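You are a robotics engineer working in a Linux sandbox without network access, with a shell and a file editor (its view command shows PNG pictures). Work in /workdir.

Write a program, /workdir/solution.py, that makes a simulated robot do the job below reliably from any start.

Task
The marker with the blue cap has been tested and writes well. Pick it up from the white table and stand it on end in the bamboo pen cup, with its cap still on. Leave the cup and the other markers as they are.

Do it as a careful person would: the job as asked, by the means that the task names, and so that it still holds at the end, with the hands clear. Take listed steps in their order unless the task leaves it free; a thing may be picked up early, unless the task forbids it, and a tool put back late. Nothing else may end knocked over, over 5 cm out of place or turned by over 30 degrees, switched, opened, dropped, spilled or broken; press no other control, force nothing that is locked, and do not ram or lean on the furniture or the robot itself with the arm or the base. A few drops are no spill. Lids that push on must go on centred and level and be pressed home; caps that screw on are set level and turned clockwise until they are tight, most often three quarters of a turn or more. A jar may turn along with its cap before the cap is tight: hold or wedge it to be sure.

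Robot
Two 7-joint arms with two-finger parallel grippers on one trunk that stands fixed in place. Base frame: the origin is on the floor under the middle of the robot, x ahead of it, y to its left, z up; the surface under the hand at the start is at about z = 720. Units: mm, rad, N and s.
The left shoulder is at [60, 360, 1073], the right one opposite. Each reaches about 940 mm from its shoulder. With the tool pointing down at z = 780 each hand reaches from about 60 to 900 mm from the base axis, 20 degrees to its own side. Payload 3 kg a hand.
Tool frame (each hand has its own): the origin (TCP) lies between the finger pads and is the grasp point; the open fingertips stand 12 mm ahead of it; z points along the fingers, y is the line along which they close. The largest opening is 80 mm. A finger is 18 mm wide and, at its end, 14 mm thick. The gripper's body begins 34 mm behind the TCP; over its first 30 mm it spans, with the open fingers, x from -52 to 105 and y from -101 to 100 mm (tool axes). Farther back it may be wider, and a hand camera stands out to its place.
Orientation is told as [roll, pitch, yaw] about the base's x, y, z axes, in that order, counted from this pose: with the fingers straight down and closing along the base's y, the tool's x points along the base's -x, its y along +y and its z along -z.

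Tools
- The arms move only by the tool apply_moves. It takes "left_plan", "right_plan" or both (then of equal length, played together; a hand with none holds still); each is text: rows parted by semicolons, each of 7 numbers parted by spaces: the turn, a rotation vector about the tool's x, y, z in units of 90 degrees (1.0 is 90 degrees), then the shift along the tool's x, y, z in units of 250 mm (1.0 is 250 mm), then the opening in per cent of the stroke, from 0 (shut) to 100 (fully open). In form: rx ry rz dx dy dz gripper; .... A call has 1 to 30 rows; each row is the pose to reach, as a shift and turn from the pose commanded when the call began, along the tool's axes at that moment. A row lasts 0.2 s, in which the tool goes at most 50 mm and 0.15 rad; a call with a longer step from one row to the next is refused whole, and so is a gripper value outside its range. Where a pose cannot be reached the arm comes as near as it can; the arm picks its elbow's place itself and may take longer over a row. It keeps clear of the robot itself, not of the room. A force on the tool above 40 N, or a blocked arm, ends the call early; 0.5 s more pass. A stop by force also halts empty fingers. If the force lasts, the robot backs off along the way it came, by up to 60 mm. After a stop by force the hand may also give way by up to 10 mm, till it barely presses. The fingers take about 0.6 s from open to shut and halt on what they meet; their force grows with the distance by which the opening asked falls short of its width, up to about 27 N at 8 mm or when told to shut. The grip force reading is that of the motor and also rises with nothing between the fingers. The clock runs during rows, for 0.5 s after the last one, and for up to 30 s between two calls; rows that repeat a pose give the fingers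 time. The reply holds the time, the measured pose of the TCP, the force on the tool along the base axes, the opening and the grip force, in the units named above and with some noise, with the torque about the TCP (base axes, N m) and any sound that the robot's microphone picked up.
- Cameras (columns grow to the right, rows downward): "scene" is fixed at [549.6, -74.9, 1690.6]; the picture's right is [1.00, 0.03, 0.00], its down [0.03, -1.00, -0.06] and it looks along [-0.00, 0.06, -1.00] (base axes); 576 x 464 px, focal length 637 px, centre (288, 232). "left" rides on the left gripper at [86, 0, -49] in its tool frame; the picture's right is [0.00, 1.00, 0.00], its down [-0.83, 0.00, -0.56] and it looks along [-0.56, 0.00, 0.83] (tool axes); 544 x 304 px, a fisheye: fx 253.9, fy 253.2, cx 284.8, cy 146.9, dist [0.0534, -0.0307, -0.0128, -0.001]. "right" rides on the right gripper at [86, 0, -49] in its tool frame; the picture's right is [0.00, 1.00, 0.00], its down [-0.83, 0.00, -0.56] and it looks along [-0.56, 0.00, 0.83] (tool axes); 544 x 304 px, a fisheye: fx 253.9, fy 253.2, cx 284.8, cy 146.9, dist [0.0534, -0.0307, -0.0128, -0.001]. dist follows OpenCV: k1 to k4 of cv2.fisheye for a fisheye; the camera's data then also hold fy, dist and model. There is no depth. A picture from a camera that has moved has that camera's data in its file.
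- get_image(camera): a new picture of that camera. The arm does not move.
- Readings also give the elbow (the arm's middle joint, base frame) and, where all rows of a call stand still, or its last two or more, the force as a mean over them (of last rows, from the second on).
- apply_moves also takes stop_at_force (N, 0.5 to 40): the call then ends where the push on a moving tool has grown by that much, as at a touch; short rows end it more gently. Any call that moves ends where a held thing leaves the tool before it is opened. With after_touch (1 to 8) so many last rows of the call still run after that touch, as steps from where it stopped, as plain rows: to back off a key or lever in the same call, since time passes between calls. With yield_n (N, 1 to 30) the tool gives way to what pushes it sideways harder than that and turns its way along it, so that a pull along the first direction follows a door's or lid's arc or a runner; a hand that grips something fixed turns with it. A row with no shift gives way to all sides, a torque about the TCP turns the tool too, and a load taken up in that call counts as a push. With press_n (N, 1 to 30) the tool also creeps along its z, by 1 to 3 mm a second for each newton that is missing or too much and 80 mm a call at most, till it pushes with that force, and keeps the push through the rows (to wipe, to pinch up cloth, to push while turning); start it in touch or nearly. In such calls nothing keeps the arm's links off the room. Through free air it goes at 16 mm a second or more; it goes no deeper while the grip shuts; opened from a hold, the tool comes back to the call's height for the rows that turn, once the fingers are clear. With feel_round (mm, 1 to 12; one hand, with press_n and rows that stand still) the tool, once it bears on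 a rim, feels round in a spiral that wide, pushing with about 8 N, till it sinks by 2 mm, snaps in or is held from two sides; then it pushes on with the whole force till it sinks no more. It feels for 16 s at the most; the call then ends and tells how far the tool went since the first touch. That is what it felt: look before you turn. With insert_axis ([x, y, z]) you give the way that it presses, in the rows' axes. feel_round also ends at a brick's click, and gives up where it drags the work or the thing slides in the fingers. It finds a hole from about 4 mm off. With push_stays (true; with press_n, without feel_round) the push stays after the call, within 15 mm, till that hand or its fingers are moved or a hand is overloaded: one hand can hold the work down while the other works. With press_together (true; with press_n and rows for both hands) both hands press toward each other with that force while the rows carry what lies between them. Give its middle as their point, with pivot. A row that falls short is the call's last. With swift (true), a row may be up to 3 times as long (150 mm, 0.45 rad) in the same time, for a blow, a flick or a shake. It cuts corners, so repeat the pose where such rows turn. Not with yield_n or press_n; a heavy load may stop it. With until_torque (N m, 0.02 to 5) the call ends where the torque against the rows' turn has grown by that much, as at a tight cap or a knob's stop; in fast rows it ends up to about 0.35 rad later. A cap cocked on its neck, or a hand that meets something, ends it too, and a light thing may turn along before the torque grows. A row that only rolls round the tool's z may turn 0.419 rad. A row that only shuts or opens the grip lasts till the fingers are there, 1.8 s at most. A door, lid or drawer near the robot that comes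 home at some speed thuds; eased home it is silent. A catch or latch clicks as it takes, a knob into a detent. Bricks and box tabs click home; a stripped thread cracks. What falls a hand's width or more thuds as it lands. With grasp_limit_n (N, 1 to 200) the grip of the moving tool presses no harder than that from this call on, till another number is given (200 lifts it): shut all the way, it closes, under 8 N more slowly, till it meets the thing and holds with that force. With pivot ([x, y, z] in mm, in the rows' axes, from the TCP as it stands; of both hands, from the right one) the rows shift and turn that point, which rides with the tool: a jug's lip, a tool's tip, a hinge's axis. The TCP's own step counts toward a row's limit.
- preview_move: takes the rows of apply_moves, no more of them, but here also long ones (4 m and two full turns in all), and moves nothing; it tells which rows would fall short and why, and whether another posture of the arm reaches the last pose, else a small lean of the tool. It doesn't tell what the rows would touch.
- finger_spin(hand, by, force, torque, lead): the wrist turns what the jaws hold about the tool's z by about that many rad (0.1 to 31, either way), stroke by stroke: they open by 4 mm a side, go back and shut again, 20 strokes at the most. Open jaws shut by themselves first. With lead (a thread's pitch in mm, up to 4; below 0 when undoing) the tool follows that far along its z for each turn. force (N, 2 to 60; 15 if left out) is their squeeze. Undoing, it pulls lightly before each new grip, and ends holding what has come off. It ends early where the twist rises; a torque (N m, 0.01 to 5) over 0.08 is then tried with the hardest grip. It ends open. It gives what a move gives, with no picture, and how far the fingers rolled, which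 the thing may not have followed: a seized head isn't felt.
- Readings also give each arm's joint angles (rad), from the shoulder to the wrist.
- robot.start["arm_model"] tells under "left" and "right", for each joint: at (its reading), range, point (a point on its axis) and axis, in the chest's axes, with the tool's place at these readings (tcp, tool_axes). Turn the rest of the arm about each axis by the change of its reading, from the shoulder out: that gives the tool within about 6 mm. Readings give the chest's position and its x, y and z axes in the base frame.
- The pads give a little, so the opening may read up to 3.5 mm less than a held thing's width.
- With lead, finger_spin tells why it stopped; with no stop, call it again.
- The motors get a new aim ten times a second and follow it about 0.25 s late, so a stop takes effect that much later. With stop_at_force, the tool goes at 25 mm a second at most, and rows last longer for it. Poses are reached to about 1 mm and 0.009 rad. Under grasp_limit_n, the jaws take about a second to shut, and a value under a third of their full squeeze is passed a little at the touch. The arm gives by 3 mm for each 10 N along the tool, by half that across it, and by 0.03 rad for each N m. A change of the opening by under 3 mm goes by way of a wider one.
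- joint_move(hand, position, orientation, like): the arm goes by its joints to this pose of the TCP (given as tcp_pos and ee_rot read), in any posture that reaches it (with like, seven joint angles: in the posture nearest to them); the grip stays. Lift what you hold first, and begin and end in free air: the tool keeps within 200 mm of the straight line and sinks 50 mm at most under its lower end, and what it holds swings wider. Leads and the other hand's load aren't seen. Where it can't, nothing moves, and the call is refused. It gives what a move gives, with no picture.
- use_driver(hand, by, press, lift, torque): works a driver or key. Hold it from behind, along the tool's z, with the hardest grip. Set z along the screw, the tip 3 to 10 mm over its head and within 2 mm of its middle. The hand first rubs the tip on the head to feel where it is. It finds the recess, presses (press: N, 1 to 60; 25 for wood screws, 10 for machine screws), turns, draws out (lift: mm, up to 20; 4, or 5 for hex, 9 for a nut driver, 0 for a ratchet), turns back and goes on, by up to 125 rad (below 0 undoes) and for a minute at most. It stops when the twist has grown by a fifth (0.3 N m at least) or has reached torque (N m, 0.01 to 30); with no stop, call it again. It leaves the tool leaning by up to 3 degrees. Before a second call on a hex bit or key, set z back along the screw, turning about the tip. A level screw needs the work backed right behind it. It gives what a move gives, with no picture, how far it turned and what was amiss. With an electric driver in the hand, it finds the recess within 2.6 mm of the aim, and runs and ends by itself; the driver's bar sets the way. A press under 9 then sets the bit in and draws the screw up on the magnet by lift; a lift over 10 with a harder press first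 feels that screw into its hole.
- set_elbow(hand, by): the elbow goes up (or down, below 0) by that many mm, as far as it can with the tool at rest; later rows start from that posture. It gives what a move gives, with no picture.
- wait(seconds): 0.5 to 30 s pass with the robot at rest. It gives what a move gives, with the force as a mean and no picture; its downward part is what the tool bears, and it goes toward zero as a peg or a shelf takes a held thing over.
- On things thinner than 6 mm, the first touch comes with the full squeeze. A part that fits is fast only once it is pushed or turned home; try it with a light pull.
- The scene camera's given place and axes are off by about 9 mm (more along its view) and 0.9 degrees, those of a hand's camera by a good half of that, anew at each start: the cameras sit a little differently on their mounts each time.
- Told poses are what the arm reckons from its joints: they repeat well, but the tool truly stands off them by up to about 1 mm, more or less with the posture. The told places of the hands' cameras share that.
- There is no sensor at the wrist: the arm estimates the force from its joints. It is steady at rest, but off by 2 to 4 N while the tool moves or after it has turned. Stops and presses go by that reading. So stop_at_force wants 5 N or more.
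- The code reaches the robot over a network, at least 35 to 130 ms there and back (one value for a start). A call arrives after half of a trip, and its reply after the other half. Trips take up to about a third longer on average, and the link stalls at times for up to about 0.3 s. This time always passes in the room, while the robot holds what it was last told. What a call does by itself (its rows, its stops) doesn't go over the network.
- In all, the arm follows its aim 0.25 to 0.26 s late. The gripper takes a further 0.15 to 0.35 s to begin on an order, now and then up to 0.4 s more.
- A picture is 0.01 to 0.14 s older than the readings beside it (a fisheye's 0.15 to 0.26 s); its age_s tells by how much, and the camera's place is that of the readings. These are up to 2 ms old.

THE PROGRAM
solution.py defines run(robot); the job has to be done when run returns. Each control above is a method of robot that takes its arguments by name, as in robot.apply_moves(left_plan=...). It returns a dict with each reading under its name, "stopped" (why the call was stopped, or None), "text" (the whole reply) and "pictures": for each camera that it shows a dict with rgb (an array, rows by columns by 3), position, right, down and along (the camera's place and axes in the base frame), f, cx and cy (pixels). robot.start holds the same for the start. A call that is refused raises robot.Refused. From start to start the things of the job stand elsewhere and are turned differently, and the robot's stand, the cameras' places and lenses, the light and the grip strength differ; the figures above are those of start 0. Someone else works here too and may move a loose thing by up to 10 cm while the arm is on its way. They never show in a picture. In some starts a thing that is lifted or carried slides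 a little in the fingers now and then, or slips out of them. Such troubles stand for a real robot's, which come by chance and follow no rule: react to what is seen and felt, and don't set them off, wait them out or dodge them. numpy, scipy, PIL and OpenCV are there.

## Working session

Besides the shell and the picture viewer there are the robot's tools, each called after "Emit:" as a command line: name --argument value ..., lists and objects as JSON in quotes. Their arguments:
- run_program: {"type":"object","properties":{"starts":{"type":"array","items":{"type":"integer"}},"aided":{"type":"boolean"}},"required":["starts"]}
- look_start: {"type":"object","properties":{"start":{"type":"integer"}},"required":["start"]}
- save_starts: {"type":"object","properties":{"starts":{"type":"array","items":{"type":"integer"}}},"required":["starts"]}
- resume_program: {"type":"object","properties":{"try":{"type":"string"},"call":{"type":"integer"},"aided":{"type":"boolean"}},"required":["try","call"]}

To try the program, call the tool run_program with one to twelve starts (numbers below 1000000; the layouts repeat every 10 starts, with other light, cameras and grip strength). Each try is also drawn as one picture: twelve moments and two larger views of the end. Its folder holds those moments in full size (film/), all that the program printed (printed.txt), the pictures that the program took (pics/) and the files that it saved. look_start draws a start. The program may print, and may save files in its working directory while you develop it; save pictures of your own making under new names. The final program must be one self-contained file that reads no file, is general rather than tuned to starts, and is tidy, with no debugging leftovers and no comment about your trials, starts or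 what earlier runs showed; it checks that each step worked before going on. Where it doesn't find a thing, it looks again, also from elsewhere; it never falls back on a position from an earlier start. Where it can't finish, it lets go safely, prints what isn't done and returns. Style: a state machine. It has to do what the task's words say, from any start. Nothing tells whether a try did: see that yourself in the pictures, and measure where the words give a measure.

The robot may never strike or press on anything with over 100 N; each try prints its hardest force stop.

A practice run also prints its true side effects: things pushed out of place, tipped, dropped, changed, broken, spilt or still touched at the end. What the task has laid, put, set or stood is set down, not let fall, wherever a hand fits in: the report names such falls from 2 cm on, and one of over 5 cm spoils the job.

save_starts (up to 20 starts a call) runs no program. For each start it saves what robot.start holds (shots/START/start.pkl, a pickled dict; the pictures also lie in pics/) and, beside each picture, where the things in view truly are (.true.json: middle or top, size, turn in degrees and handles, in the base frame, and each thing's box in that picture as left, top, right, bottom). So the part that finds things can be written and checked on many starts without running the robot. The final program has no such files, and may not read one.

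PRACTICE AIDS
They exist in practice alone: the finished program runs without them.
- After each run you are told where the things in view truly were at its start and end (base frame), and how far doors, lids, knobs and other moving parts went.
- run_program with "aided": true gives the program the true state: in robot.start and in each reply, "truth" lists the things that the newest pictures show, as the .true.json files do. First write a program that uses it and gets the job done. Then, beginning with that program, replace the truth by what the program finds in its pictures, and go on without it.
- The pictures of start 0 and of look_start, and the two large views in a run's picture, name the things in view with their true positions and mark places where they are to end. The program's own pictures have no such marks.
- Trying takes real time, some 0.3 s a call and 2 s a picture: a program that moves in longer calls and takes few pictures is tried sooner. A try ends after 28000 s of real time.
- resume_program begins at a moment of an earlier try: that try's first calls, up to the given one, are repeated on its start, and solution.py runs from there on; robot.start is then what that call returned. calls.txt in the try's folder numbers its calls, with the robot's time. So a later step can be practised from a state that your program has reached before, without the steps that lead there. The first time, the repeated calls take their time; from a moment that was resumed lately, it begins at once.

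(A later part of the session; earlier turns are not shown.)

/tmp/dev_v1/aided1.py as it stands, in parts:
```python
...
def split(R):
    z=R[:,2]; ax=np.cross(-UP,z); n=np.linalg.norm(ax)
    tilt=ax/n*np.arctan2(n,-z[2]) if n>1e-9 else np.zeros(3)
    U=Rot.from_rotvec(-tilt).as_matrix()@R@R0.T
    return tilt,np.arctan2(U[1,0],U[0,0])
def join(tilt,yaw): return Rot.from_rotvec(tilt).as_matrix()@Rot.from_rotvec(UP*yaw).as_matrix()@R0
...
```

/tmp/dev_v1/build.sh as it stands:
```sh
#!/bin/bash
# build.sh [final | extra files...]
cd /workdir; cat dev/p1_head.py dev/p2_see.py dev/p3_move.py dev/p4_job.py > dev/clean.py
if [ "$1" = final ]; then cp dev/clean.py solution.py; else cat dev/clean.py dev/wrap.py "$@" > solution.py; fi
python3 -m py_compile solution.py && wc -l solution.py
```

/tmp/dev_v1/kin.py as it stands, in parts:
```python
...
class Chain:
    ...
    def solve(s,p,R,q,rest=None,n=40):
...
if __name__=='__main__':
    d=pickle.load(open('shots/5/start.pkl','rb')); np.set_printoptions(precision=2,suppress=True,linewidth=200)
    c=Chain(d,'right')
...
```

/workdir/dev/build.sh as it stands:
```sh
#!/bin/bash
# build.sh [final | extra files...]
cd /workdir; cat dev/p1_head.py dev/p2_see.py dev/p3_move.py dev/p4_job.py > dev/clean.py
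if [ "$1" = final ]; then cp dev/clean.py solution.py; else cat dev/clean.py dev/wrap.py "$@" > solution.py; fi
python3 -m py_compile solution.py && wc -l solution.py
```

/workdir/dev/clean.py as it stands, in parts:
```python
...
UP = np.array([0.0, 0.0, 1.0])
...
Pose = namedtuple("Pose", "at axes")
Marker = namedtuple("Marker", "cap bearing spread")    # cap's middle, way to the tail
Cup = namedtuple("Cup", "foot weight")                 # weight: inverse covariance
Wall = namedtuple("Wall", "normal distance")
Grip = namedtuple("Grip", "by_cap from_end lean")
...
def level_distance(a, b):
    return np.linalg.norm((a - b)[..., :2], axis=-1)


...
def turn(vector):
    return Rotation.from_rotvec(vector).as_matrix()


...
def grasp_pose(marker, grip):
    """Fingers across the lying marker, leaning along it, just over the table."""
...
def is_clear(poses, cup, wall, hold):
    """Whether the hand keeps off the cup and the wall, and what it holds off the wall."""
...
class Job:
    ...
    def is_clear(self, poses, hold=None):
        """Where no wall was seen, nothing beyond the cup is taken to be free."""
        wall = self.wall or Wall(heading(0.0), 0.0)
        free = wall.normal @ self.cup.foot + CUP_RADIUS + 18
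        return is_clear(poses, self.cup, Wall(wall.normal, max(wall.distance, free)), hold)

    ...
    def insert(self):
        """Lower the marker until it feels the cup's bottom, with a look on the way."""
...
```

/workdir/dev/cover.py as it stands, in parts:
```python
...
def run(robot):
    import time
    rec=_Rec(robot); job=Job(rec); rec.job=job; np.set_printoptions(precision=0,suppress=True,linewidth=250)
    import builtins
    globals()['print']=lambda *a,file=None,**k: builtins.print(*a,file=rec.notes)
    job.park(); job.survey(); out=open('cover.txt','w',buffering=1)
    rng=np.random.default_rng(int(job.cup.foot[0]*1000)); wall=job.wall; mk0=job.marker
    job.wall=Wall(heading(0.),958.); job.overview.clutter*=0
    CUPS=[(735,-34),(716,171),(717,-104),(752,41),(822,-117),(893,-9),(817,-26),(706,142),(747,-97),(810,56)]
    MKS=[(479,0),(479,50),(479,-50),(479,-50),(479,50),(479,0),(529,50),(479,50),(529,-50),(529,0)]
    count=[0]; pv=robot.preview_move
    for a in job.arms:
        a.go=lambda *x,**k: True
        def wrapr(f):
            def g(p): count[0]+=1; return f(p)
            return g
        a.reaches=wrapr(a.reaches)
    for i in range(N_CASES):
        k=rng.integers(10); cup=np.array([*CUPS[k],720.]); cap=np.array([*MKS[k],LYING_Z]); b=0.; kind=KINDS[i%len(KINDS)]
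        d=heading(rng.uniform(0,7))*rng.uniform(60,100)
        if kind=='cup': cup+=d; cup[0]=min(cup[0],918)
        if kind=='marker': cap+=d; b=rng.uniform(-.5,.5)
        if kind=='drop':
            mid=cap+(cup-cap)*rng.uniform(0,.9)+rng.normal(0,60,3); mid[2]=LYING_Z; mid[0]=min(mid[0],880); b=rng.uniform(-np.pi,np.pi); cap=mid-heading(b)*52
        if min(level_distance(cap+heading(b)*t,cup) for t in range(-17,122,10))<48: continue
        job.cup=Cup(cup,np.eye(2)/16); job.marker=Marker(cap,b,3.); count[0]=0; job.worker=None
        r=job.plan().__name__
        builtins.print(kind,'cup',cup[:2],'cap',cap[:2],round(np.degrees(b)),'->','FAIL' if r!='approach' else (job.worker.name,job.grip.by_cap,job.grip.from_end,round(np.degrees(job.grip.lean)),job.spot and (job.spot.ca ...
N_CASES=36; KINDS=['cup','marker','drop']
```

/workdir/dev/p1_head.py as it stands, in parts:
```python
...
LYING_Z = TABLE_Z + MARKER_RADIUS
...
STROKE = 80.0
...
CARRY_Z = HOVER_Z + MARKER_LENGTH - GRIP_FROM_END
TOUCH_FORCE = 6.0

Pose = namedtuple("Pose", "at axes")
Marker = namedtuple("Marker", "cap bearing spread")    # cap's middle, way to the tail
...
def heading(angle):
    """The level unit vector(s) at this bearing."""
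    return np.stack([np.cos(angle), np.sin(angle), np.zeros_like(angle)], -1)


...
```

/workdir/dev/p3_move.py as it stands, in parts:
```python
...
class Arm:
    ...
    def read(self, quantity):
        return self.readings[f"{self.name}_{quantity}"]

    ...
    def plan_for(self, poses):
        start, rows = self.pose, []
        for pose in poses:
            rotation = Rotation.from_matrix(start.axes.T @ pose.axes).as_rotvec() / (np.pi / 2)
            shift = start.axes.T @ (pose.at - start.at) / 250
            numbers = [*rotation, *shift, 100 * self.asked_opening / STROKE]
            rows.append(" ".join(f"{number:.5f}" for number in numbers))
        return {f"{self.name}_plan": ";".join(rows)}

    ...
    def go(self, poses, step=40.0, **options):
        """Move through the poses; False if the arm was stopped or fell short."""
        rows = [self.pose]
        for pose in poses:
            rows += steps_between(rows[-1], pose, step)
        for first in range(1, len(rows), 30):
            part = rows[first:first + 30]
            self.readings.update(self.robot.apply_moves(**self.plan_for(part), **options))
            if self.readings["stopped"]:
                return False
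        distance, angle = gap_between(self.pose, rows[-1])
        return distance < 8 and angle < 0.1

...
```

Emit:
run_program --starts '[0,1,2,3]' --aided true

```text
start 0: the program ran to its end; ended at 26 s after 251 calls; force stops 0; side effects: none; picture: runs/009_start0/film.png
truly, at the start (base frame, mm): marker middle [534.0, 0.0, 728.0], turned -90.0 degrees; pen cup middle [735.0, -34.0, 773.0], turned 11.0 degrees; refill pot cap middle [505.0, -225.0, 772.0], turned -2.0 degrees; refill pot cap middle [510.0, -305.0, 772.0], turned -16.0 degrees; marker middle [647.0, -267.0, 728.0], turned -30.0 degrees; ink refill pot middle [505.0, -225.0, 748.0], turned -2.0 degrees; marker cap middle [619.0, -315.0, 729.0], turned -30.0 degrees; ink refill pot middle [510.0, -305.0, 748.0], turned -16.0 degrees; refill pot cap middle [500.0, -385.0, 772.0], turned -32.0 degrees; ink refill pot middle [500.0, -385.0, 748.0], turned -32.0 degrees; paper strip middle [731.0, 276.0, 724.0], its own corners [[582.0, 322.0, 720.0], [583.0, 229.0, 738.0], [880.0, 232.0, 733.0], [879.0, 326.0, 720.0]], 100% lying open; ruler middle [488.0, 290.0, 721.0], turned -88.0 degrees
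truly, at the end (base frame, mm): marker middle [534.0, 0.0, 728.0], turned -90.0 degrees; pen cup middle [735.0, -34.0, 773.0], turned 11.0 degrees; refill pot cap middle [510.0, -305.0, 772.0], turned -16.0 degrees; refill pot cap middle [500.0, -385.0, 772.0], turned -32.0 degrees; refill pot cap middle [505.0, -225.0, 772.0], turned -2.0 degrees; ink refill pot middle [510.0, -305.0, 748.0], turned -16.0 degrees; ink refill pot middle [500.0, -385.0, 748.0], turned -32.0 degrees; ink refill pot middle [505.0, -225.0, 748.0], turned -2.0 degrees; ruler middle [488.0, 290.0, 721.0], turned -88.0 degrees; marker cap middle [556.0, 438.0, 729.0], turned -70.0 degrees; marker cap middle [619.0, -315.0, 729.0], turned -30.0 degrees; marker middle [608.0, 457.0, 728.0], turned -70.0 degrees; marker middle [647.0, -267.0, 728.0], turned -30.0 degrees; marker cap middle [541.0, 568.0, 732.0], turned 2.0 degrees; marker cap middle [649.0, 500.0, 729.0], turned -90.0 degrees

start 1: the program ran to its end; ended at 17 s after 194 calls; force stops 0; side effects: none; picture: runs/009_start1/film.png
truly, at the start (base frame, mm): marker middle [534.0, 50.0, 728.0], turned -90.0 degrees; pen cup middle [716.0, 171.0, 773.0], turned -113.0 degrees; refill pot cap middle [505.0, -175.0, 772.0], turned -2.0 degrees; ink refill pot middle [505.0, -175.0, 748.0], turned -2.0 degrees; marker cap middle [479.0, 50.0, 729.0], turned -90.0 degrees; ruler middle [488.0, 340.0, 721.0], turned -88.0 degrees; marker cap middle [556.0, 489.0, 729.0], turned -70.0 degrees; refill pot cap middle [510.0, -255.0, 772.0], turned -16.0 degrees; marker middle [608.0, 508.0, 728.0], turned -70.0 degrees; ink refill pot middle [510.0, -255.0, 748.0], turned -16.0 degrees; marker cap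 middle [649.0, 550.0, 729.0], turned -90.0 degrees; marker cap middle [541.0, 618.0, 732.0], turned 2.0 degrees; refill pot cap middle [500.0, -335.0, 772.0], turned -32.0 degrees; paper strip middle [731.0, 326.0, 724.0], its own corners [[582.0, 372.0, 720.0], [583.0, 279.0, 738.0], [880.0, 282.0, 733.0], [879.0, 376.0, 720.0]], 100% lying open; marker middle [704.0, 550.0, 728.0], turned -90.0 degrees; marker middle [508.0, 667.0, 731.0], turned -2.0 degrees
truly, at the end (base frame, mm): marker middle [534.0, 50.0, 728.0], turned -90.0 degrees; pen cup middle [716.0, 171.0, 773.0], turned -113.0 degrees; refill pot cap middle [500.0, -335.0, 772.0], turned -32.0 degrees; refill pot cap middle [510.0, -255.0, 772.0], turned -16.0 degrees; ink refill pot middle [500.0, -335.0, 748.0], turned -32.0 degrees; refill pot cap middle [505.0, -175.0, 772.0], turned -2.0 degrees; ink refill pot middle [510.0, -255.0, 748.0], turned -16.0 degrees; ruler middle [488.0, 340.0, 721.0], turned -88.0 degrees; ink refill pot middle [505.0, -175.0, 748.0], turned -2.0 degrees; marker cap middle [619.0, -265.0, 729.0], turned -30.0 degrees; marker cap middle [556.0, 489.0, 729.0], turned -70.0 degrees; marker middle [647.0, -217.0, 728.0], turned -30.0 degrees; marker middle [608.0, 508.0, 728.0], turned -70.0 degrees

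start 2: the program ran to its end; ended at 27 s after 182 calls; force stops 0; side effects: none; picture: runs/009_start2/film.png
truly, at the start (base frame, mm): marker middle [534.0, -50.0, 728.0], turned -90.0 degrees; pen cup middle [717.0, -104.0, 773.0], turned 22.0 degrees; refill pot cap middle [505.0, -275.0, 772.0], turned -2.0 degrees; refill pot cap middle [510.0, -355.0, 772.0], turned -16.0 degrees; ink refill pot middle [505.0, -275.0, 748.0], turned -2.0 degrees; ink refill pot middle [510.0, -355.0, 748.0], turned -16.0 degrees; refill pot cap middle [500.0, -435.0, 772.0], turned -32.0 degrees; marker middle [647.0, -317.0, 728.0], turned -30.0 degrees; marker cap middle [619.0, -365.0, 729.0], turned -30.0 degrees; ink refill pot middle [500.0, -435.0, 748.0], turned -32.0 degrees; ruler middle [488.0, 240.0, 721.0], turned -88.0 degrees; marker cap middle [479.0, -50.0, 729.0], turned -90.0 degrees; marker cap middle [556.0, 388.0, 729.0], turned -70.0 degrees; paper strip middle [731.0, 226.0, 724.0], its own corners [[582.0, 272.0, 720.0], [583.0, 179.0, 738.0], [880.0, 182.0, 733.0], [879.0, 276.0, 720.0]], 100% lying open
truly, at the end (base frame, mm): marker middle [534.0, -50.0, 728.0], turned -90.0 degrees; pen cup middle [717.0, -104.0, 773.0], turned 22.0 degrees; refill pot cap middle [510.0, -355.0, 772.0], turned -16.0 degrees; refill pot cap middle [505.0, -275.0, 772.0], turned -2.0 degrees; refill pot cap middle [500.0, -435.0, 772.0], turned -32.0 degrees; ink refill pot middle [510.0, -355.0, 748.0], turned -16.0 degrees; ink refill pot middle [505.0, -275.0, 748.0], turned -2.0 degrees; ink refill pot middle [500.0, -435.0, 748.0], turned -32.0 degrees; ruler middle [488.0, 240.0, 721.0], turned -88.0 degrees; marker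 cap middle [556.0, 388.0, 729.0], turned -70.0 degrees; marker cap middle [619.0, -365.0, 729.0], turned -30.0 degrees; marker middle [608.0, 407.0, 728.0], turned -70.0 degrees; marker cap middle [541.0, 518.0, 732.0], turned 2.0 degrees; marker middle [647.0, -317.0, 728.0], turned -30.0 degrees; marker middle [508.0, 567.0, 731.0], turned -2.0 degrees; marker cap middle [649.0, 450.0, 729.0], turned -90.0 degrees

start 3: the program ran to its end; ended at 39 s after 366 calls; force stops 0; side effects: none; picture: runs/009_start3/film.png
truly, at the start (base frame, mm): marker middle [534.0, -50.0, 728.0], turned -90.0 degrees; pen cup middle [752.0, 41.0, 773.0], turned -124.0 degrees; marker cap middle [556.0, 388.0, 729.0], turned -70.0 degrees; marker middle [608.0, 407.0, 728.0], turned -70.0 degrees; paper strip middle [731.0, 226.0, 724.0], its own corners [[582.0, 272.0, 720.0], [583.0, 179.0, 738.0], [880.0, 182.0, 733.0], [879.0, 276.0, 720.0]], 100% lying open; marker cap middle [649.0, 450.0, 729.0], turned -90.0 degrees; ruler middle [488.0, 240.0, 721.0], turned -88.0 degrees; marker middle [704.0, 450.0, 728.0], turned -90.0 degrees; refill pot cap middle [505.0, -275.0, 772.0], turned -2.0 degrees; refill pot cap middle [510.0, -355.0, 772.0], turned -16.0 degrees; refill pot cap middle [500.0, -435.0, 772.0], turned -32.0 degrees; marker cap middle [541.0, 518.0, 732.0], turned 2.0 degrees; marker middle [647.0, -317.0, 728.0], turned -30.0 degrees; marker cap middle [619.0, -365.0, 729.0], turned -30.0 degrees; ink refill pot middle [505.0, -275.0, 748.0], turned -2.0 degrees; ink refill pot middle [510.0, -355.0, 748.0], turned -16.0 degrees
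truly, at the end (base frame, mm): marker middle [534.0, -50.0, 728.0], turned -90.0 degrees; pen cup middle [752.0, 41.0, 773.0], turned -124.0 degrees; refill pot cap middle [510.0, -355.0, 772.0], turned -16.0 degrees; refill pot cap middle [505.0, -275.0, 772.0], turned -2.0 degrees; refill pot cap middle [500.0, -435.0, 772.0], turned -32.0 degrees; ink refill pot middle [510.0, -355.0, 748.0], turned -16.0 degrees; ink refill pot middle [505.0, -275.0, 748.0], turned -2.0 degrees; ink refill pot middle [500.0, -435.0, 748.0], turned -32.0 degrees; ruler middle [488.0, 240.0, 721.0], turned -88.0 degrees; marker cap middle [556.0, 388.0, 729.0], turned -70.0 degrees; marker cap middle [619.0, -365.0, 729.0], turned -30.0 degrees; marker middle [608.0, 407.0, 728.0], turned -70.0 degrees; marker cap middle [541.0, 518.0, 732.0], turned 2.0 degrees; marker middle [647.0, -317.0, 728.0], turned -30.0 degrees; marker middle [508.0, 567.0, 731.0], turned -2.0 degrees; marker cap middle [649.0, 450.0, 729.0], turned -90.0 degrees
```

```bash
cd /workdir && cat runs/009_*/cover.txt > /tmp/c.txt; for k in cup marker drop; do echo $k $(grep -c ^$k /tmp/c.txt) fail $(grep ^$k /tmp/c.txt | grep -c FAIL) plain $(grep ^$k /tmp/c.txt | grep -c "True, 19.0, 33, None"); done; grep -v "True, 19.0, 33, None" /tmp/c.txt | sed 's/array//; s/np.float64//' | sort
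```

```text
cup 47 fail 0 plain 38
marker 48 fail 0 plain 48
drop 43 fail 1 plain 32
cup cup [ 867. -198.] cap [479.  50.] 0 -> ('right', False, 19.0, 33, None) 39
cup cup [ 879. -105.] cap [479.   0.] 0 -> ('right', False, 19.0, 33, None) 61
cup cup [763. 119.] cap [529.   0.] 0 -> ('right', False, 19.0, 33, None) 14
cup cup [851. -55.] cap [479.   0.] 0 -> ('right', False, 19.0, 33, None) 42
cup cup [876. -58.] cap [479.  50.] 0 -> ('right', False, 19.0, 33, None) 40
cup cup [885. -93.] cap [479.  50.] 0 -> ('right', False, 19.0, 33, None) 34
cup cup [898.  12.] cap [529.  50.] 0 -> ('left', False, 19.0, 33, None) 36
cup cup [918. -73.] cap [479.   0.] 0 -> ('right', False, 19.0, 33, None) 30
cup cup [918. -79.] cap [479.   0.] 0 -> ('right', False, 19.0, 33, None) 49
drop cup [ 717. -104.] cap [620. -51.] 178 -> ('right', False, 19.0, 33, None) 8
drop cup [ 717. -104.] cap [624. -77.] 18 -> FAIL 17
drop cup [ 822. -117.] cap [783.  52.] -149 -> ('left', False, 19.0, 33, None) 2
drop cup [706. 142.] cap [592. 136.] 172 -> ('right', False, 19.0, 33, None) 2
drop cup [706. 142.] cap [596. 154.] -132 -> ('right', False, 19.0, 33, None) 2
drop cup [716. 171.] cap [721.  57.] 163 -> ('right', False, 19.0, 33, None) 2
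drop cup [747. -97.] cap [646. -34.] 173 -> ('right', False, 19.0, 33, None) 8
drop cup [752.  41.] cap [586.  -2.] 179 -> ('right', False, 19.0, 33, None) 2
drop cup [810.  56.] cap [765.  79.] -132 -> ('right', False, 19.0, 33, None) 2
drop cup [893.  -9.] cap [744.  36.] -161 -> ('left', False, 19.0, 33, None) 8
drop cup [893.  -9.] cap [781.  46.] 153 -> ('right', False, 19.0, 33, None) 2
```

```bash
cd /workdir && python3 - <<'E'
import re,glob
for d in sorted(glob.glob('runs/009_*')):
    P=[l.strip() for l in open(d+'/notes.txt') if 'preview' in l]
    C=open(d+'/cover.txt').read().splitlines(); n=[int(c.split()[-1]) for c in C]; i=len(P)-sum(n)
    for c,k in zip(C,n):
        if c.startswith('cup') and 'False' in c and ('879' in c or '763' in c or '851' in c or '898' in c):
            print(c)
            out=[]
            for l in P[i:i+k]:
                m=re.search(r'short: row ([\d, ]+)\(row \d+: (joint \d|the arm is \w+|[\w ]+)',l)
                out.append(l[8]+':'+('ok' if not m else m.group(1).replace(' ','')+m.group(2).replace('joint ','j').replace('the arm is ','')))
            print('   ',' | '.join(out))
        i+=k
E
```

```text
cup cup [ 879. -105.] cap [479.   0.] 0 -> ('right', False, 19.0, 33, None) 61
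    r:6,7,8,9,10j7 | r:8j7 | r:6,7,8,9,10j7 | r:ok | r:11,14,15,16,17,18,19,20,21,22j5 | r:20j6 | r:11,14,15,16,17,18,19,20,21,22j5 | r:20j6 | r:11,12,13,20j5 | r:20j6 | r:11,14,15,16,17,18,19,20,21,22j5 | r:20,21,22j6 | r:11,14,15,16,17,18,19,20,21,22j5 | r:20,21,22j6 | r:11,13,14,15,16,17,18,19,20,21,22j5 | r:20,21,22j6 | r:11,12,13,20,21,22j5 | r:20,21,22j6 | r:11,15,16,17,18,19,20,21,22j5 | r:20,21,22j6 | r:11,12,20,21,22j5 | r:20,21,22j6 | r:20,21,22j5 | r:11,13,14,15,16,17,18,19,20,21,22j5 | r:20,21,22j5 | r:11,13,14,15,16,17,18,19,20,21,22j5 | r:20,21,22j5 | r:11,13,14,15,16,17,18,19,20,21,22j5 | r:11,12,13,14,16,17,18,19,20,21,22j5 | r:17,18,19,20,21,22j5 | r:11,16,17,18,19,20,21,22j5 | r:17,18,19,20,21,22j5 | r:11,12,13,16,17,18,19,20,21,22j5 | r:17,18,19,20,21,22j5 | l:ok | l:21stretched | l:11,12,21,22j7 | l:21stretched | l:11,12,21,22j7 | l:21stretched | l:11,12,21,22j7 | l:21stretched | l:11,12,21j7 | l:21stretched | l:11,12,21j7 | l:21stretched | l:11,12,21j7 | l:21stretched | l:11,12,21,22j7 | l:21stretched | l:11,12,21,22j7 | l:21stretched | l:11,12,21,22j7 | l:20,21,22stretched | l:11,12,13,20,21,22j7 | l:20,21,22stretched | l:11,12,13,20,21,22j7 | l:20,21,22stretched | l:11,12,13,20,21,22j7 | r:ok | r:ok
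cup cup [763. 119.] cap [529.   0.] 0 -> ('right', False, 19.0, 33, None) 14
    r:7,8,9,10j7 | r:8,9,10j7 | r:6,7,8,9,10j7 | r:8,9,10j7 | r:7,8,9,10j7 | r:8,9,10j7 | l:7,8,9,10j7 | l:8,9,10j7 | l:6,7,8,9,10j7 | l:8,9,10j7 | l:7,8,9,10j7 | l:8,9,10j7 | r:ok | r:ok
cup cup [851. -55.] cap [479.   0.] 0 -> ('right', False, 19.0, 33, None) 42
    r:6,7,8,9,10j7 | r:8j7 | r:6,7,8,9,10j7 | r:8j7 | r:6,7,8,9,10j7 | r:8,9j7 | l:6,7,8,9,10j7 | l:8j7 | l:6,7,8,9,10j7 | l:ok | l:11,14,15,16,17,18,19,20,21,22j5 | l:20,21,22j6 | l:11,12,13,14,15,16,17,18,19,20,21,22j5 | l:12,13,14,20,21,22j5 | l:11,12,20,21,22j5 | l:20,21,22j6 | l:11,14,15,16,17,18,19,20,21,22j5 | l:20,21,22j6 | l:11,12,13,14,15,16,17,18,19,20,21,22j5 | l:11,12,13,14,15,20,21,22j5 | l:11,14,15,16,17,18,19,20,21,22j5 | l:20,21,22j6 | l:11,15,16,17,18,19,20,21,22j5 | l:18,19,20,21,22j5 | l:11,12,13,14,15,16,17,18,19,20,21,22j5 | l:12,13,14,15,16,17,18,19,20,21,22j5 | l:11,12,13,18,19,20,21,22j5 | l:18,19,20,21,22j5 | l:11,13,14,15,16,17,18,19,20,21,22j5 | l:19,20,21,22j5 | l:11,12,13,14,15,16,17,18,19,20,21,22j5 | l:11,12,13,14,15,16,17,18,19,20,21,22j5 | l:11,13,14,15,16,17,18,19,20,21,22j5 | l:19,20,21,22j5 | l:11,12,13,14,15,16,17,18,19,20,21,22j5 | l:16,17,18,19,20,21,22j5 | l:11,12,13,14,15,16,17,18,19,20,21,22j5 | l:12,13,14,15,16,17,18,19,20,21,22j5 | l:11,12,13,14,15,16,17,18,19,20,21,22j5 | l:16,17,18,19,20,21,22j5 | r:ok | r:ok
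cup cup [898.  12.] cap [529.  50.] 0 -> ('left', False, 19.0, 33, None) 36
    l:7,8,9,10j7 | l:8j7 | l:7,8,9,10j7 | l:ok | l:11,14,15,16,17,18,19,20,21,22j5 | l:19,20,21,22j5 | l:11,14,15,16,17,18,19,20,21,22j5 | l:19,20,21,22j5 | l:11,12,13,19,20,21,22j5 | l:19,20,21,22j5 | l:11,14,15,16,17,18,19,20,21,22j5 | l:19,20,21,22j5 | l:11,14,15,16,17,18,19,20,21,22j5 | l:19,20,21,22j5 | l:11,14,15,16,17,18,19,20,21,22j5 | l:19,20,21,22j5 | l:11,15,16,17,18,19,20,21,22j5 | l:17,18,19,20,21,22j5 | l:11,14,15,16,17,18,19,20,21,22j5 | l:14,15,16,17,18,19,20,21,22j5 | l:11,12,13,18,19,20,21,22j5 | l:18,19,20,21,22j5 | l:18,19,20,21,22j5 | l:11,14,15,16,17,18,19,20,21,22j5 | l:13,14,15,16,17,18,19,20,21,22j5 | l:11,13,14,15,16,17,18,19,20,21,22j5 | l:18,19,20,21,22j5 | l:11,13,14,15,16,17,18,19,20,21,22j5 | r:6,7,8,9,10j7 | r:8,9,10j7 | r:6,7,8,9,10j7 | r:8,9,10j7 | r:6,7,8,9,10j7 | r:8,9,10j7 | l:ok | l:ok
```

```bash
cd /workdir && cat > dev/sub.py <<'E'
def sub(path,a,b):
    path='/workdir/dev/'+path
    s=open(path).read(); assert s.count(a)==1,(path,a,s.count(a)); open(path,'w').write(s.replace(a,b))
E
cd dev && python3 - <<'E'
from sub import sub
sub('p3_move.py','''        start, rows = self.pose, []
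        for pose in poses:
            rotation = Rotation.from_matrix(start.axes.T @ pose.axes).as_rotvec() / (np.pi / 2)
            shift = start.axes.T @ (pose.at - start.at) / 250
            numbers = [*rotation, *shift, 100 * self.asked_opening / STROKE]
''','''        """The poses as rows; a turn goes on past a half turn instead of flipping over."""
        start, rotation, rows = self.pose, np.zeros(3), []
        for pose in poses:
            short = Rotation.from_matrix(start.axes.T @ pose.axes).as_rotvec()
            long = short * (1 - 2 * np.pi / (np.linalg.norm(short) + 1e-12))
            rotation = long if np.linalg.norm(long - rotation) < np.linalg.norm(short - rotation) else short
            shift = start.axes.T @ (pose.at - start.at) / 250
            numbers = [*rotation / (np.pi / 2), *shift, 100 * self.asked_opening / STROKE]
''')
sub('p3_move.py','''        for first in range(1, len(rows), 30):
            part = rows[first:first + 30]
            self.readings.update(self.robot.apply_moves(**self.plan_for(part), **options))
''','''        for first in range(1, len(rows), ROWS_PER_CALL):
            plan = self.plan_for(rows[first:first + ROWS_PER_CALL])
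            self.readings.update(self.robot.apply_moves(**plan, **options))
''')
sub('p1_head.py','TOUCH_FORCE = 6.0\n','TOUCH_FORCE = 6.0\nROWS_PER_CALL = 23                         # less than a half turn\n')
sub('cover.py','N_CASES=36','N_CASES=90')
sub('cover.py',"job.wall=Wall","job.failures.clear(); job.wall=Wall")
E
cd .. && dev/build.sh dev/cover.py
```

```text
988 solution.py
```

Emit:
run_program --starts '[0,5,8]' --aided true

```text
start 0: the program ran to its end; ended at 23 s after 221 calls; force stops 0; side effects: none; picture: runs/010_start0/film.png
truly, at the start (base frame, mm): marker middle [534.0, 0.0, 728.0], turned -90.0 degrees; pen cup middle [735.0, -34.0, 773.0], turned 11.0 degrees; refill pot cap middle [505.0, -225.0, 772.0], turned -2.0 degrees; refill pot cap middle [510.0, -305.0, 772.0], turned -16.0 degrees; marker middle [647.0, -267.0, 728.0], turned -30.0 degrees; ink refill pot middle [505.0, -225.0, 748.0], turned -2.0 degrees; marker cap middle [619.0, -315.0, 729.0], turned -30.0 degrees; ink refill pot middle [510.0, -305.0, 748.0], turned -16.0 degrees; refill pot cap middle [500.0, -385.0, 772.0], turned -32.0 degrees; ink refill pot middle [500.0, -385.0, 748.0], turned -32.0 degrees; paper strip middle [731.0, 276.0, 724.0], its own corners [[582.0, 322.0, 720.0], [583.0, 229.0, 738.0], [880.0, 232.0, 733.0], [879.0, 326.0, 720.0]], 100% lying open; ruler middle [488.0, 290.0, 721.0], turned -88.0 degrees
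truly, at the end (base frame, mm): marker middle [534.0, 0.0, 728.0], turned -90.0 degrees; pen cup middle [735.0, -34.0, 773.0], turned 11.0 degrees; refill pot cap middle [510.0, -305.0, 772.0], turned -16.0 degrees; refill pot cap middle [500.0, -385.0, 772.0], turned -32.0 degrees; refill pot cap middle [505.0, -225.0, 772.0], turned -2.0 degrees; ink refill pot middle [510.0, -305.0, 748.0], turned -16.0 degrees; ink refill pot middle [500.0, -385.0, 748.0], turned -32.0 degrees; ink refill pot middle [505.0, -225.0, 748.0], turned -2.0 degrees; ruler middle [488.0, 290.0, 721.0], turned -88.0 degrees; marker cap middle [556.0, 438.0, 729.0], turned -70.0 degrees; marker cap middle [619.0, -315.0, 729.0], turned -30.0 degrees; marker middle [608.0, 457.0, 728.0], turned -70.0 degrees; marker middle [647.0, -267.0, 728.0], turned -30.0 degrees; marker cap middle [541.0, 568.0, 732.0], turned 2.0 degrees; marker cap middle [649.0, 500.0, 729.0], turned -90.0 degrees

start 5: the program ran to its end; ended at 32 s after 244 calls; force stops 0; side effects: none; picture: runs/010_start5/film.png
truly, at the start (base frame, mm): marker middle [534.0, 0.0, 728.0], turned -90.0 degrees; pen cup middle [893.0, -9.0, 773.0], turned -101.0 degrees; refill pot cap middle [510.0, -305.0, 772.0], turned -16.0 degrees; refill pot cap middle [505.0, -225.0, 772.0], turned -2.0 degrees; refill pot cap middle [500.0, -385.0, 772.0], turned -32.0 degrees; ink refill pot middle [510.0, -305.0, 748.0], turned -16.0 degrees; ink refill pot middle [505.0, -225.0, 748.0], turned -2.0 degrees; marker cap middle [619.0, -315.0, 729.0], turned -30.0 degrees; ink refill pot middle [500.0, -385.0, 748.0], turned -32.0 degrees; marker middle [647.0, -267.0, 728.0], turned -30.0 degrees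; ruler middle [488.0, 290.0, 721.0], turned -88.0 degrees; marker cap middle [556.0, 439.0, 729.0], turned -70.0 degrees; paper strip middle [731.0, 276.0, 724.0], its own corners [[582.0, 322.0, 720.0], [583.0, 229.0, 738.0], [880.0, 232.0, 733.0], [879.0, 326.0, 720.0]], 100% lying open; marker middle [608.0, 458.0, 728.0], turned -70.0 degrees
truly, at the end (base frame, mm): marker middle [534.0, 0.0, 728.0], turned -90.0 degrees; pen cup middle [893.0, -9.0, 773.0], turned -101.0 degrees; refill pot cap middle [510.0, -305.0, 772.0], turned -16.0 degrees; refill pot cap middle [500.0, -385.0, 772.0], turned -32.0 degrees; refill pot cap middle [505.0, -225.0, 772.0], turned -2.0 degrees; ink refill pot middle [510.0, -305.0, 748.0], turned -16.0 degrees; ink refill pot middle [500.0, -385.0, 748.0], turned -32.0 degrees; ink refill pot middle [505.0, -225.0, 748.0], turned -2.0 degrees; ruler middle [488.0, 290.0, 721.0], turned -88.0 degrees; marker cap middle [556.0, 439.0, 729.0], turned -70.0 degrees; marker cap middle [619.0, -315.0, 729.0], turned -30.0 degrees; marker middle [608.0, 458.0, 728.0], turned -70.0 degrees; marker middle [647.0, -267.0, 728.0], turned -30.0 degrees; marker cap middle [541.0, 568.0, 732.0], turned 2.0 degrees; marker cap middle [649.0, 500.0, 729.0], turned -90.0 degrees

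start 8: the program ran to its end; ended at 26 s after 270 calls; force stops 0; side effects: none; picture: runs/010_start8/film.png
truly, at the start (base frame, mm): marker middle [584.0, -50.0, 728.0], turned -90.0 degrees; pen cup middle [747.0, -97.0, 773.0], turned 66.0 degrees; refill pot cap middle [555.0, -275.0, 772.0], turned -2.0 degrees; refill pot cap middle [560.0, -355.0, 772.0], turned -16.0 degrees; ruler middle [538.0, 240.0, 721.0], turned -88.0 degrees; ink refill pot middle [555.0, -275.0, 748.0], turned -2.0 degrees; paper strip middle [781.0, 226.0, 724.0], its own corners [[632.0, 272.0, 720.0], [633.0, 179.0, 738.0], [930.0, 182.0, 733.0], [929.0, 276.0, 720.0]], 100% lying open; refill pot cap middle [550.0, -435.0, 772.0], turned -32.0 degrees; ink refill pot middle [560.0, -355.0, 748.0], turned -16.0 degrees; marker cap middle [606.0, 388.0, 729.0], turned -70.0 degrees; marker middle [658.0, 407.0, 728.0], turned -70.0 degrees; ink refill pot middle [550.0, -435.0, 748.0], turned -32.0 degrees
truly, at the end (base frame, mm): marker middle [584.0, -50.0, 728.0], turned -90.0 degrees; pen cup middle [747.0, -97.0, 773.0], turned 66.0 degrees; refill pot cap middle [560.0, -355.0, 772.0], turned -16.0 degrees; refill pot cap middle [555.0, -275.0, 772.0], turned -2.0 degrees; refill pot cap middle [550.0, -435.0, 772.0], turned -32.0 degrees; ink refill pot middle [560.0, -355.0, 748.0], turned -16.0 degrees; ink refill pot middle [555.0, -275.0, 748.0], turned -2.0 degrees; ink refill pot middle [550.0, -435.0, 748.0], turned -32.0 degrees; ruler middle [538.0, 240.0, 721.0], turned -88.0 degrees; marker cap middle [606.0, 388.0, 729.0], turned -70.0 degrees; marker cap middle [669.0, -365.0, 729.0], turned -30.0 degrees; marker cap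 middle [591.0, 518.0, 732.0], turned 2.0 degrees; marker middle [658.0, 407.0, 728.0], turned -70.0 degrees; marker middle [558.0, 567.0, 731.0], turned -2.0 degrees; marker middle [697.0, -317.0, 728.0], turned -30.0 degrees
```

```bash
cd /workdir && cat runs/010_*/cover.txt > /tmp/c.txt; for k in cup marker drop; do echo $k $(grep -c ^$k /tmp/c.txt) fail $(grep ^$k /tmp/c.txt | grep -c FAIL) plain $(grep ^$k /tmp/c.txt | grep -c "True, 19.0, 33, None") first $(grep ^$k /tmp/c.txt | grep -c ") 2$"); done; grep -v "True, 19.0, 33, None" /tmp/c.txt | sed 's/array//; s/np.float64//' | sort
```

```text
cup 88 fail 0 plain 88 first 44
marker 90 fail 0 plain 90 first 48
drop 75 fail 2 plain 53 first 51
drop cup [ 717. -104.] cap [ 624. -111.] 75 -> ('left', False, 19.0, 33, None) 2
drop cup [ 717. -104.] cap [586. -53.] -119 -> ('right', False, 19.0, 33, None) 8
drop cup [ 717. -104.] cap [599. -30.] -143 -> ('left', False, 19.0, 33, None) 2
drop cup [ 717. -104.] cap [813. -98.] -143 -> FAIL 4
drop cup [ 822. -117.] cap [714.  -7.] 167 -> ('left', False, 19.0, 33, None) 3
drop cup [ 822. -117.] cap [771. -27.] -136 -> ('left', False, 19.0, 33, None) 2
drop cup [706. 142.] cap [609. 163.] -111 -> ('right', False, 19.0, 33, None) 2
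drop cup [706. 142.] cap [650.  80.] -44 -> FAIL 24
drop cup [716. 171.] cap [558. 143.] -156 -> ('right', False, 19.0, 33, None) 3
drop cup [716. 171.] cap [620. 138.] -174 -> ('right', False, 19.0, 33, None) 3
drop cup [716. 171.] cap [649. 179.] 131 -> ('left', False, 19.0, 33, None) 8
drop cup [716. 171.] cap [652. 218.] -127 -> ('right', False, 19.0, 33, None) 4
drop cup [735. -34.] cap [689.   8.] -171 -> ('left', False, 19.0, 33, None) 2
drop cup [735. -34.] cap [714.  78.] -169 -> ('left', False, 19.0, 33, None) 2
drop cup [747. -97.] cap [ 594. -108.] 122 -> ('left', False, 19.0, 33, None) 2
drop cup [747. -97.] cap [ 640. -150.] 136 -> ('left', False, 19.0, 33, None) 4
drop cup [747. -97.] cap [ 668. -110.] -66 -> ('right', False, 19.0, 33, None) 8
drop cup [747. -97.] cap [ 736. -161.] 172 -> ('left', False, 19.0, 33, None) 3
drop cup [747. -97.] cap [603. -47.] -154 -> ('left', False, 19.0, 33, None) 2
drop cup [810.  56.] cap [707.  49.] 139 -> ('right', False, 19.0, 33, None) 2
drop cup [817. -26.] cap [690. -75.] -101 -> ('right', False, 19.0, 33, None) 8
drop cup [893.  -9.] cap [675.  14.] 172 -> ('right', False, 19.0, 33, None) 8
```

```bash
cd /workdir/dev && python3 - <<'E'
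from sub import sub
sub('cover.py',"        if min(level","        if kind=='any':\n            mid=np.array([rng.uniform(400,885),rng.uniform(-400,450),LYING_Z]); b=rng.uniform(-np.pi,np.pi); cap=mid-heading(b)*52\n        if kind=='near':\n            mid=cup+heading(rng.uniform(0,7))*rng.uniform(50,130); mid[2]=LYING_Z; mid[0]=min(mid[0],885); b=rng.uniform(-np.pi,np.pi); cap=mid-heading(b)*52\n        if min(level")
sub('cover.py',"['cup','marker','drop']","['any','near']")
sub('cover.py',"N_CASES=90","N_CASES=110")
E
cd .. && dev/build.sh dev/cover.py
```

```text
992 solution.py
```

Emit:
run_program --starts '[4,7]' --aided true

```text
start 4: the program ran to its end; ended at 26 s after 378 calls; force stops 0; side effects: none; picture: runs/011_start4/film.png
truly, at the start (base frame, mm): marker middle [534.0, 50.0, 728.0], turned -90.0 degrees; pen cup middle [822.0, -117.0, 773.0], turned -20.0 degrees; refill pot cap middle [505.0, -175.0, 772.0], turned -2.0 degrees; refill pot cap middle [510.0, -255.0, 772.0], turned -16.0 degrees; refill pot cap middle [500.0, -335.0, 772.0], turned -32.0 degrees; ink refill pot middle [505.0, -175.0, 748.0], turned -2.0 degrees; ink refill pot middle [510.0, -255.0, 748.0], turned -16.0 degrees; ink refill pot middle [500.0, -335.0, 748.0], turned -32.0 degrees; marker cap middle [619.0, -265.0, 729.0], turned -30.0 degrees; marker middle [647.0, -217.0, 728.0], turned -30.0 degrees; marker cap middle [479.0, 50.0, 729.0], turned -90.0 degrees; ruler middle [488.0, 340.0, 721.0], turned -88.0 degrees
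truly, at the end (base frame, mm): marker middle [534.0, 50.0, 728.0], turned -90.0 degrees; pen cup middle [822.0, -117.0, 773.0], turned -20.0 degrees; refill pot cap middle [500.0, -335.0, 772.0], turned -32.0 degrees; refill pot cap middle [510.0, -255.0, 772.0], turned -16.0 degrees; ink refill pot middle [500.0, -335.0, 748.0], turned -32.0 degrees; refill pot cap middle [505.0, -175.0, 772.0], turned -2.0 degrees; ink refill pot middle [510.0, -255.0, 748.0], turned -16.0 degrees; ruler middle [488.0, 340.0, 721.0], turned -88.0 degrees; ink refill pot middle [505.0, -175.0, 748.0], turned -2.0 degrees; marker cap middle [619.0, -265.0, 729.0], turned -30.0 degrees; marker cap middle [556.0, 488.0, 729.0], turned -70.0 degrees; marker middle [647.0, -217.0, 728.0], turned -30.0 degrees; marker middle [608.0, 507.0, 728.0], turned -70.0 degrees

start 7: the program ran to its end; ended at 43 s after 417 calls; force stops 0; side effects: none; picture: runs/011_start7/film.png
truly, at the start (base frame, mm): marker middle [534.0, 50.0, 728.0], turned -90.0 degrees; pen cup middle [706.0, 142.0, 773.0], turned -13.0 degrees; refill pot cap middle [505.0, -175.0, 772.0], turned -2.0 degrees; ruler middle [488.0, 340.0, 721.0], turned -88.0 degrees; refill pot cap middle [510.0, -255.0, 772.0], turned -16.0 degrees; ink refill pot middle [505.0, -175.0, 748.0], turned -2.0 degrees; marker cap middle [556.0, 488.0, 729.0], turned -70.0 degrees; ink refill pot middle [510.0, -255.0, 748.0], turned -16.0 degrees; refill pot cap middle [500.0, -335.0, 772.0], turned -32.0 degrees; marker middle [647.0, -217.0, 728.0], turned -30.0 degrees; paper strip middle [731.0, 326.0, 724.0], its own corners [[582.0, 372.0, 720.0], [583.0, 279.0, 738.0], [880.0, 282.0, 733.0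], [879.0, 376.0, 720.0]], 100% lying open; marker middle [608.0, 507.0, 728.0], turned -70.0 degrees; marker cap middle [619.0, -265.0, 729.0], turned -30.0 degrees; marker cap middle [479.0, 50.0, 729.0], turned -90.0 degrees; ink refill pot middle [500.0, -335.0, 748.0], turned -32.0 degrees
truly, at the end (base frame, mm): marker middle [534.0, 50.0, 728.0], turned -90.0 degrees; pen cup middle [706.0, 142.0, 773.0], turned -13.0 degrees; refill pot cap middle [500.0, -335.0, 772.0], turned -32.0 degrees; refill pot cap middle [510.0, -255.0, 772.0], turned -16.0 degrees; ink refill pot middle [500.0, -335.0, 748.0], turned -32.0 degrees; refill pot cap middle [505.0, -175.0, 772.0], turned -2.0 degrees; ink refill pot middle [510.0, -255.0, 748.0], turned -16.0 degrees; ruler middle [488.0, 340.0, 721.0], turned -88.0 degrees; ink refill pot middle [505.0, -175.0, 748.0], turned -2.0 degrees; marker cap middle [619.0, -265.0, 729.0], turned -30.0 degrees; marker cap middle [556.0, 488.0, 729.0], turned -70.0 degrees; marker middle [647.0, -217.0, 728.0], turned -30.0 degrees; marker middle [608.0, 507.0, 728.0], turned -70.0 degrees
```

```bash
cd /workdir && cat runs/011_*/cover.txt > /tmp/c.txt; for k in any near; do echo $k $(grep -c ^$k /tmp/c.txt) fail $(grep ^$k /tmp/c.txt | grep -c FAIL) cap $(grep ^$k /tmp/c.txt | grep -c "True, 19.0, 33, None") tail $(grep ^$k /tmp/c.txt | grep -c "False, 19.0, 33, None"); done; grep -v "19.0, 33, None" /tmp/c.txt | sed 's/array//; s/np.float64//' | sort
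```

```text
any 106 fail 7 cap 73 tail 24
near 70 fail 33 cap 20 tail 15
any cup [ 717. -104.] cap [ 873. -242.] -80 -> FAIL 4
any cup [706. 142.] cap [785. 286.] -155 -> ('left', True, 69.0, 0, (([490.,   0.]), 0)) 13
any cup [735. -34.] cap [ 712. -149.] 0 -> FAIL 4
any cup [735. -34.] cap [749.  68.] 15 -> ('left', True, 69.0, 0, (([490.,   0.]), 0)) 6
any cup [735. -34.] cap [770. -70.] -150 -> FAIL 4
any cup [747. -97.] cap [734.  10.] -114 -> FAIL 4
any cup [752.  41.] cap [688. 160.] 18 -> FAIL 6
any cup [752.  41.] cap [728.  -7.] 153 -> FAIL 6
any cup [810.  56.] cap [905.  56.] 115 -> FAIL 6
near cup [ 717. -104.] cap [ 738. -199.] 135 -> FAIL 4
near cup [ 717. -104.] cap [746. -32.] -169 -> FAIL 4
near cup [ 717. -104.] cap [764. -65.] 159 -> FAIL 4
near cup [ 822. -117.] cap [ 778. -159.] -65 -> FAIL 4
near cup [ 822. -117.] cap [ 825. -185.] -12 -> FAIL 4
near cup [ 822. -117.] cap [ 860. -227.] 62 -> FAIL 4
near cup [ 822. -117.] cap [776.   8.] -125 -> FAIL 40
near cup [ 822. -117.] cap [867. -22.] -70 -> FAIL 4
near cup [706. 142.] cap [710.  32.] 154 -> FAIL 4
near cup [706. 142.] cap [831. 122.] 117 -> FAIL 6
near cup [716. 171.] cap [730. 249.] 24 -> ('left', True, 69.0, 0, (([490.,   0.]), 0)) 20
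near cup [716. 171.] cap [734. 252.] -60 -> FAIL 6
near cup [716. 171.] cap [766. 125.] -78 -> ('left', True, 69.0, 0, (([490.,   0.]), 0)) 33
near cup [716. 171.] cap [772. 267.] -25 -> FAIL 4
near cup [716. 171.] cap [850. 232.] 148 -> FAIL 4
near cup [735. -34.] cap [ 744. -136.] 15 -> FAIL 4
near cup [735. -34.] cap [811.  -7.] -36 -> FAIL 16
near cup [735. -34.] cap [832.  71.] -114 -> FAIL 4
near cup [735. -34.] cap [877. -52.] 123 -> FAIL 4
near cup [747. -97.] cap [ 797. -185.] 10 -> FAIL 16
near cup [747. -97.] cap [716.  -5.] -9 -> FAIL 4
near cup [747. -97.] cap [797. -95.] -97 -> FAIL 4
near cup [747. -97.] cap [812.   7.] -38 -> FAIL 4
near cup [752.  41.] cap [669. -35.] 72 -> FAIL 4
near cup [810.  56.] cap [857. -40.] 57 -> FAIL 6
near cup [810.  56.] cap [868.  35.] 71 -> FAIL 4
near cup [810.  56.] cap [886. -19.] 91 -> FAIL 4
near cup [817. -26.] cap [ 937. -122.] -179 -> FAIL 4
near cup [817. -26.] cap [853. -66.] 52 -> FAIL 4
near cup [817. -26.] cap [912. -97.] -176 -> FAIL 4
near cup [893.  -9.] cap [833.  46.] 0 -> FAIL 4
near cup [893.  -9.] cap [874. 136.] -105 -> FAIL 4
near cup [893.  -9.] cap [901. 123.] -133 -> FAIL 6
near cup [893.  -9.] cap [925. -98.] 140 -> FAIL 4
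near cup [893.  -9.] cap [929. 105.] -149 -> FAIL 4
```

```bash
cd /workdir && cat > /tmp/t2.py <<'E'
import sys,pickle; sys.path.insert(0,'dev')
from clean import *
import kin
d=pickle.load(open('shots/5/start.pkl','rb')); CH=[kin.Chain(d,h) for h in ('left','right')]
def ik(p):
    return any(c.solve(p.at,p.axes,[.4,.6,.1,1.8,q5,.7,q7],n=25) is not None for c in CH for q5,q7 in ((0,0),(0,-2.5),(-1.5,-1),(1.5,-1)))
rng=np.random.default_rng(0)
CUPS=[(735,-34),(716,171),(717,-104),(752,41),(822,-117),(893,-9),(817,-26),(706,142),(747,-97),(810,56)]
W=Wall(heading(0.),958.); rows=[]
opts=[(l,s) for l in (33,40,24,0) for s in (0,20,-20)]
while len(rows)<150:
    cup=np.array([*CUPS[rng.integers(10)],720.]); mid=cup+heading(rng.uniform(0,7))*rng.uniform(50,130); mid[2]=LYING_Z; mid[0]=min(mid[0],885); b=rng.uniform(-np.pi,np.pi); cap=mid-heading(b)*52
    if min(level_distance(cap+heading(b)*t,cup) for t in range(-17,122,10))<48: continue
    r=[]
    for l,s in opts:
        ok=False
        for bc in (True,False):
            g=grasp_pose(Marker(cap,b,0),Grip(bc,19.,np.radians(l))); g=Pose(g.at,turn(UP*np.radians(s))@g.axes)
            if s and level_distance(g.at+np.array([1,1,0])*0+heading(b+(0 if bc else np.pi)+np.radians(s))*np.arange(0,120,10)[:,None],cup).min()<46: continue
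            if is_clear([g],Cup(cup,None),W,None) and ik(g): ok=True; break
        r.append(ok)
    rows.append(r+[mid[0]<cup[0]])
R=np.array(rows); near=R[:,-1]
def rate(sel): 
    m=R[:,[opts.index(o) for o in sel]].any(1); return f'{m.mean():.2f} (robot side {m[near].mean():.2f})'
for sel in ([(33,0)],[(33,0),(40,0)],[(33,0),(24,0)],[(33,0),(40,0),(24,0)],[(33,0),(40,0),(0,0)],[(33,0),(33,20),(33,-20)],[o for o in opts if o[0] in(33,40)],[o for o in opts if o[0]],opts): print(sel,rate(sel))
E
time python3 /tmp/t2.py
```

```text
[(33, 0)] 0.47 (robot side 0.67)
[(33, 0), (40, 0)] 0.55 (robot side 0.75)
[(33, 0), (24, 0)] 0.47 (robot side 0.68)
[(33, 0), (40, 0), (24, 0)] 0.55 (robot side 0.76)
[(33, 0), (40, 0), (0, 0)] 0.59 (robot side 0.77)
[(33, 0), (33, 20), (33, -20)] 0.60 (robot side 0.82)
[(33, 0), (33, 20), (33, -20), (40, 0), (40, 20), (40, -20)] 0.63 (robot side 0.85)
[(33, 0), (33, 20), (33, -20), (40, 0), (40, 20), (40, -20), (24, 0), (24, 20), (24, -20)] 0.63 (robot side 0.85)
[(33, 0), (33, 20), (33, -20), (40, 0), (40, 20), (40, -20), (24, 0), (24, 20), (24, -20), (0, 0), (0, 20), (0, -20)] 0.68 (robot side 0.86)
real	0m7.886s
user	0m7.155s
sys	0m0.075s
```

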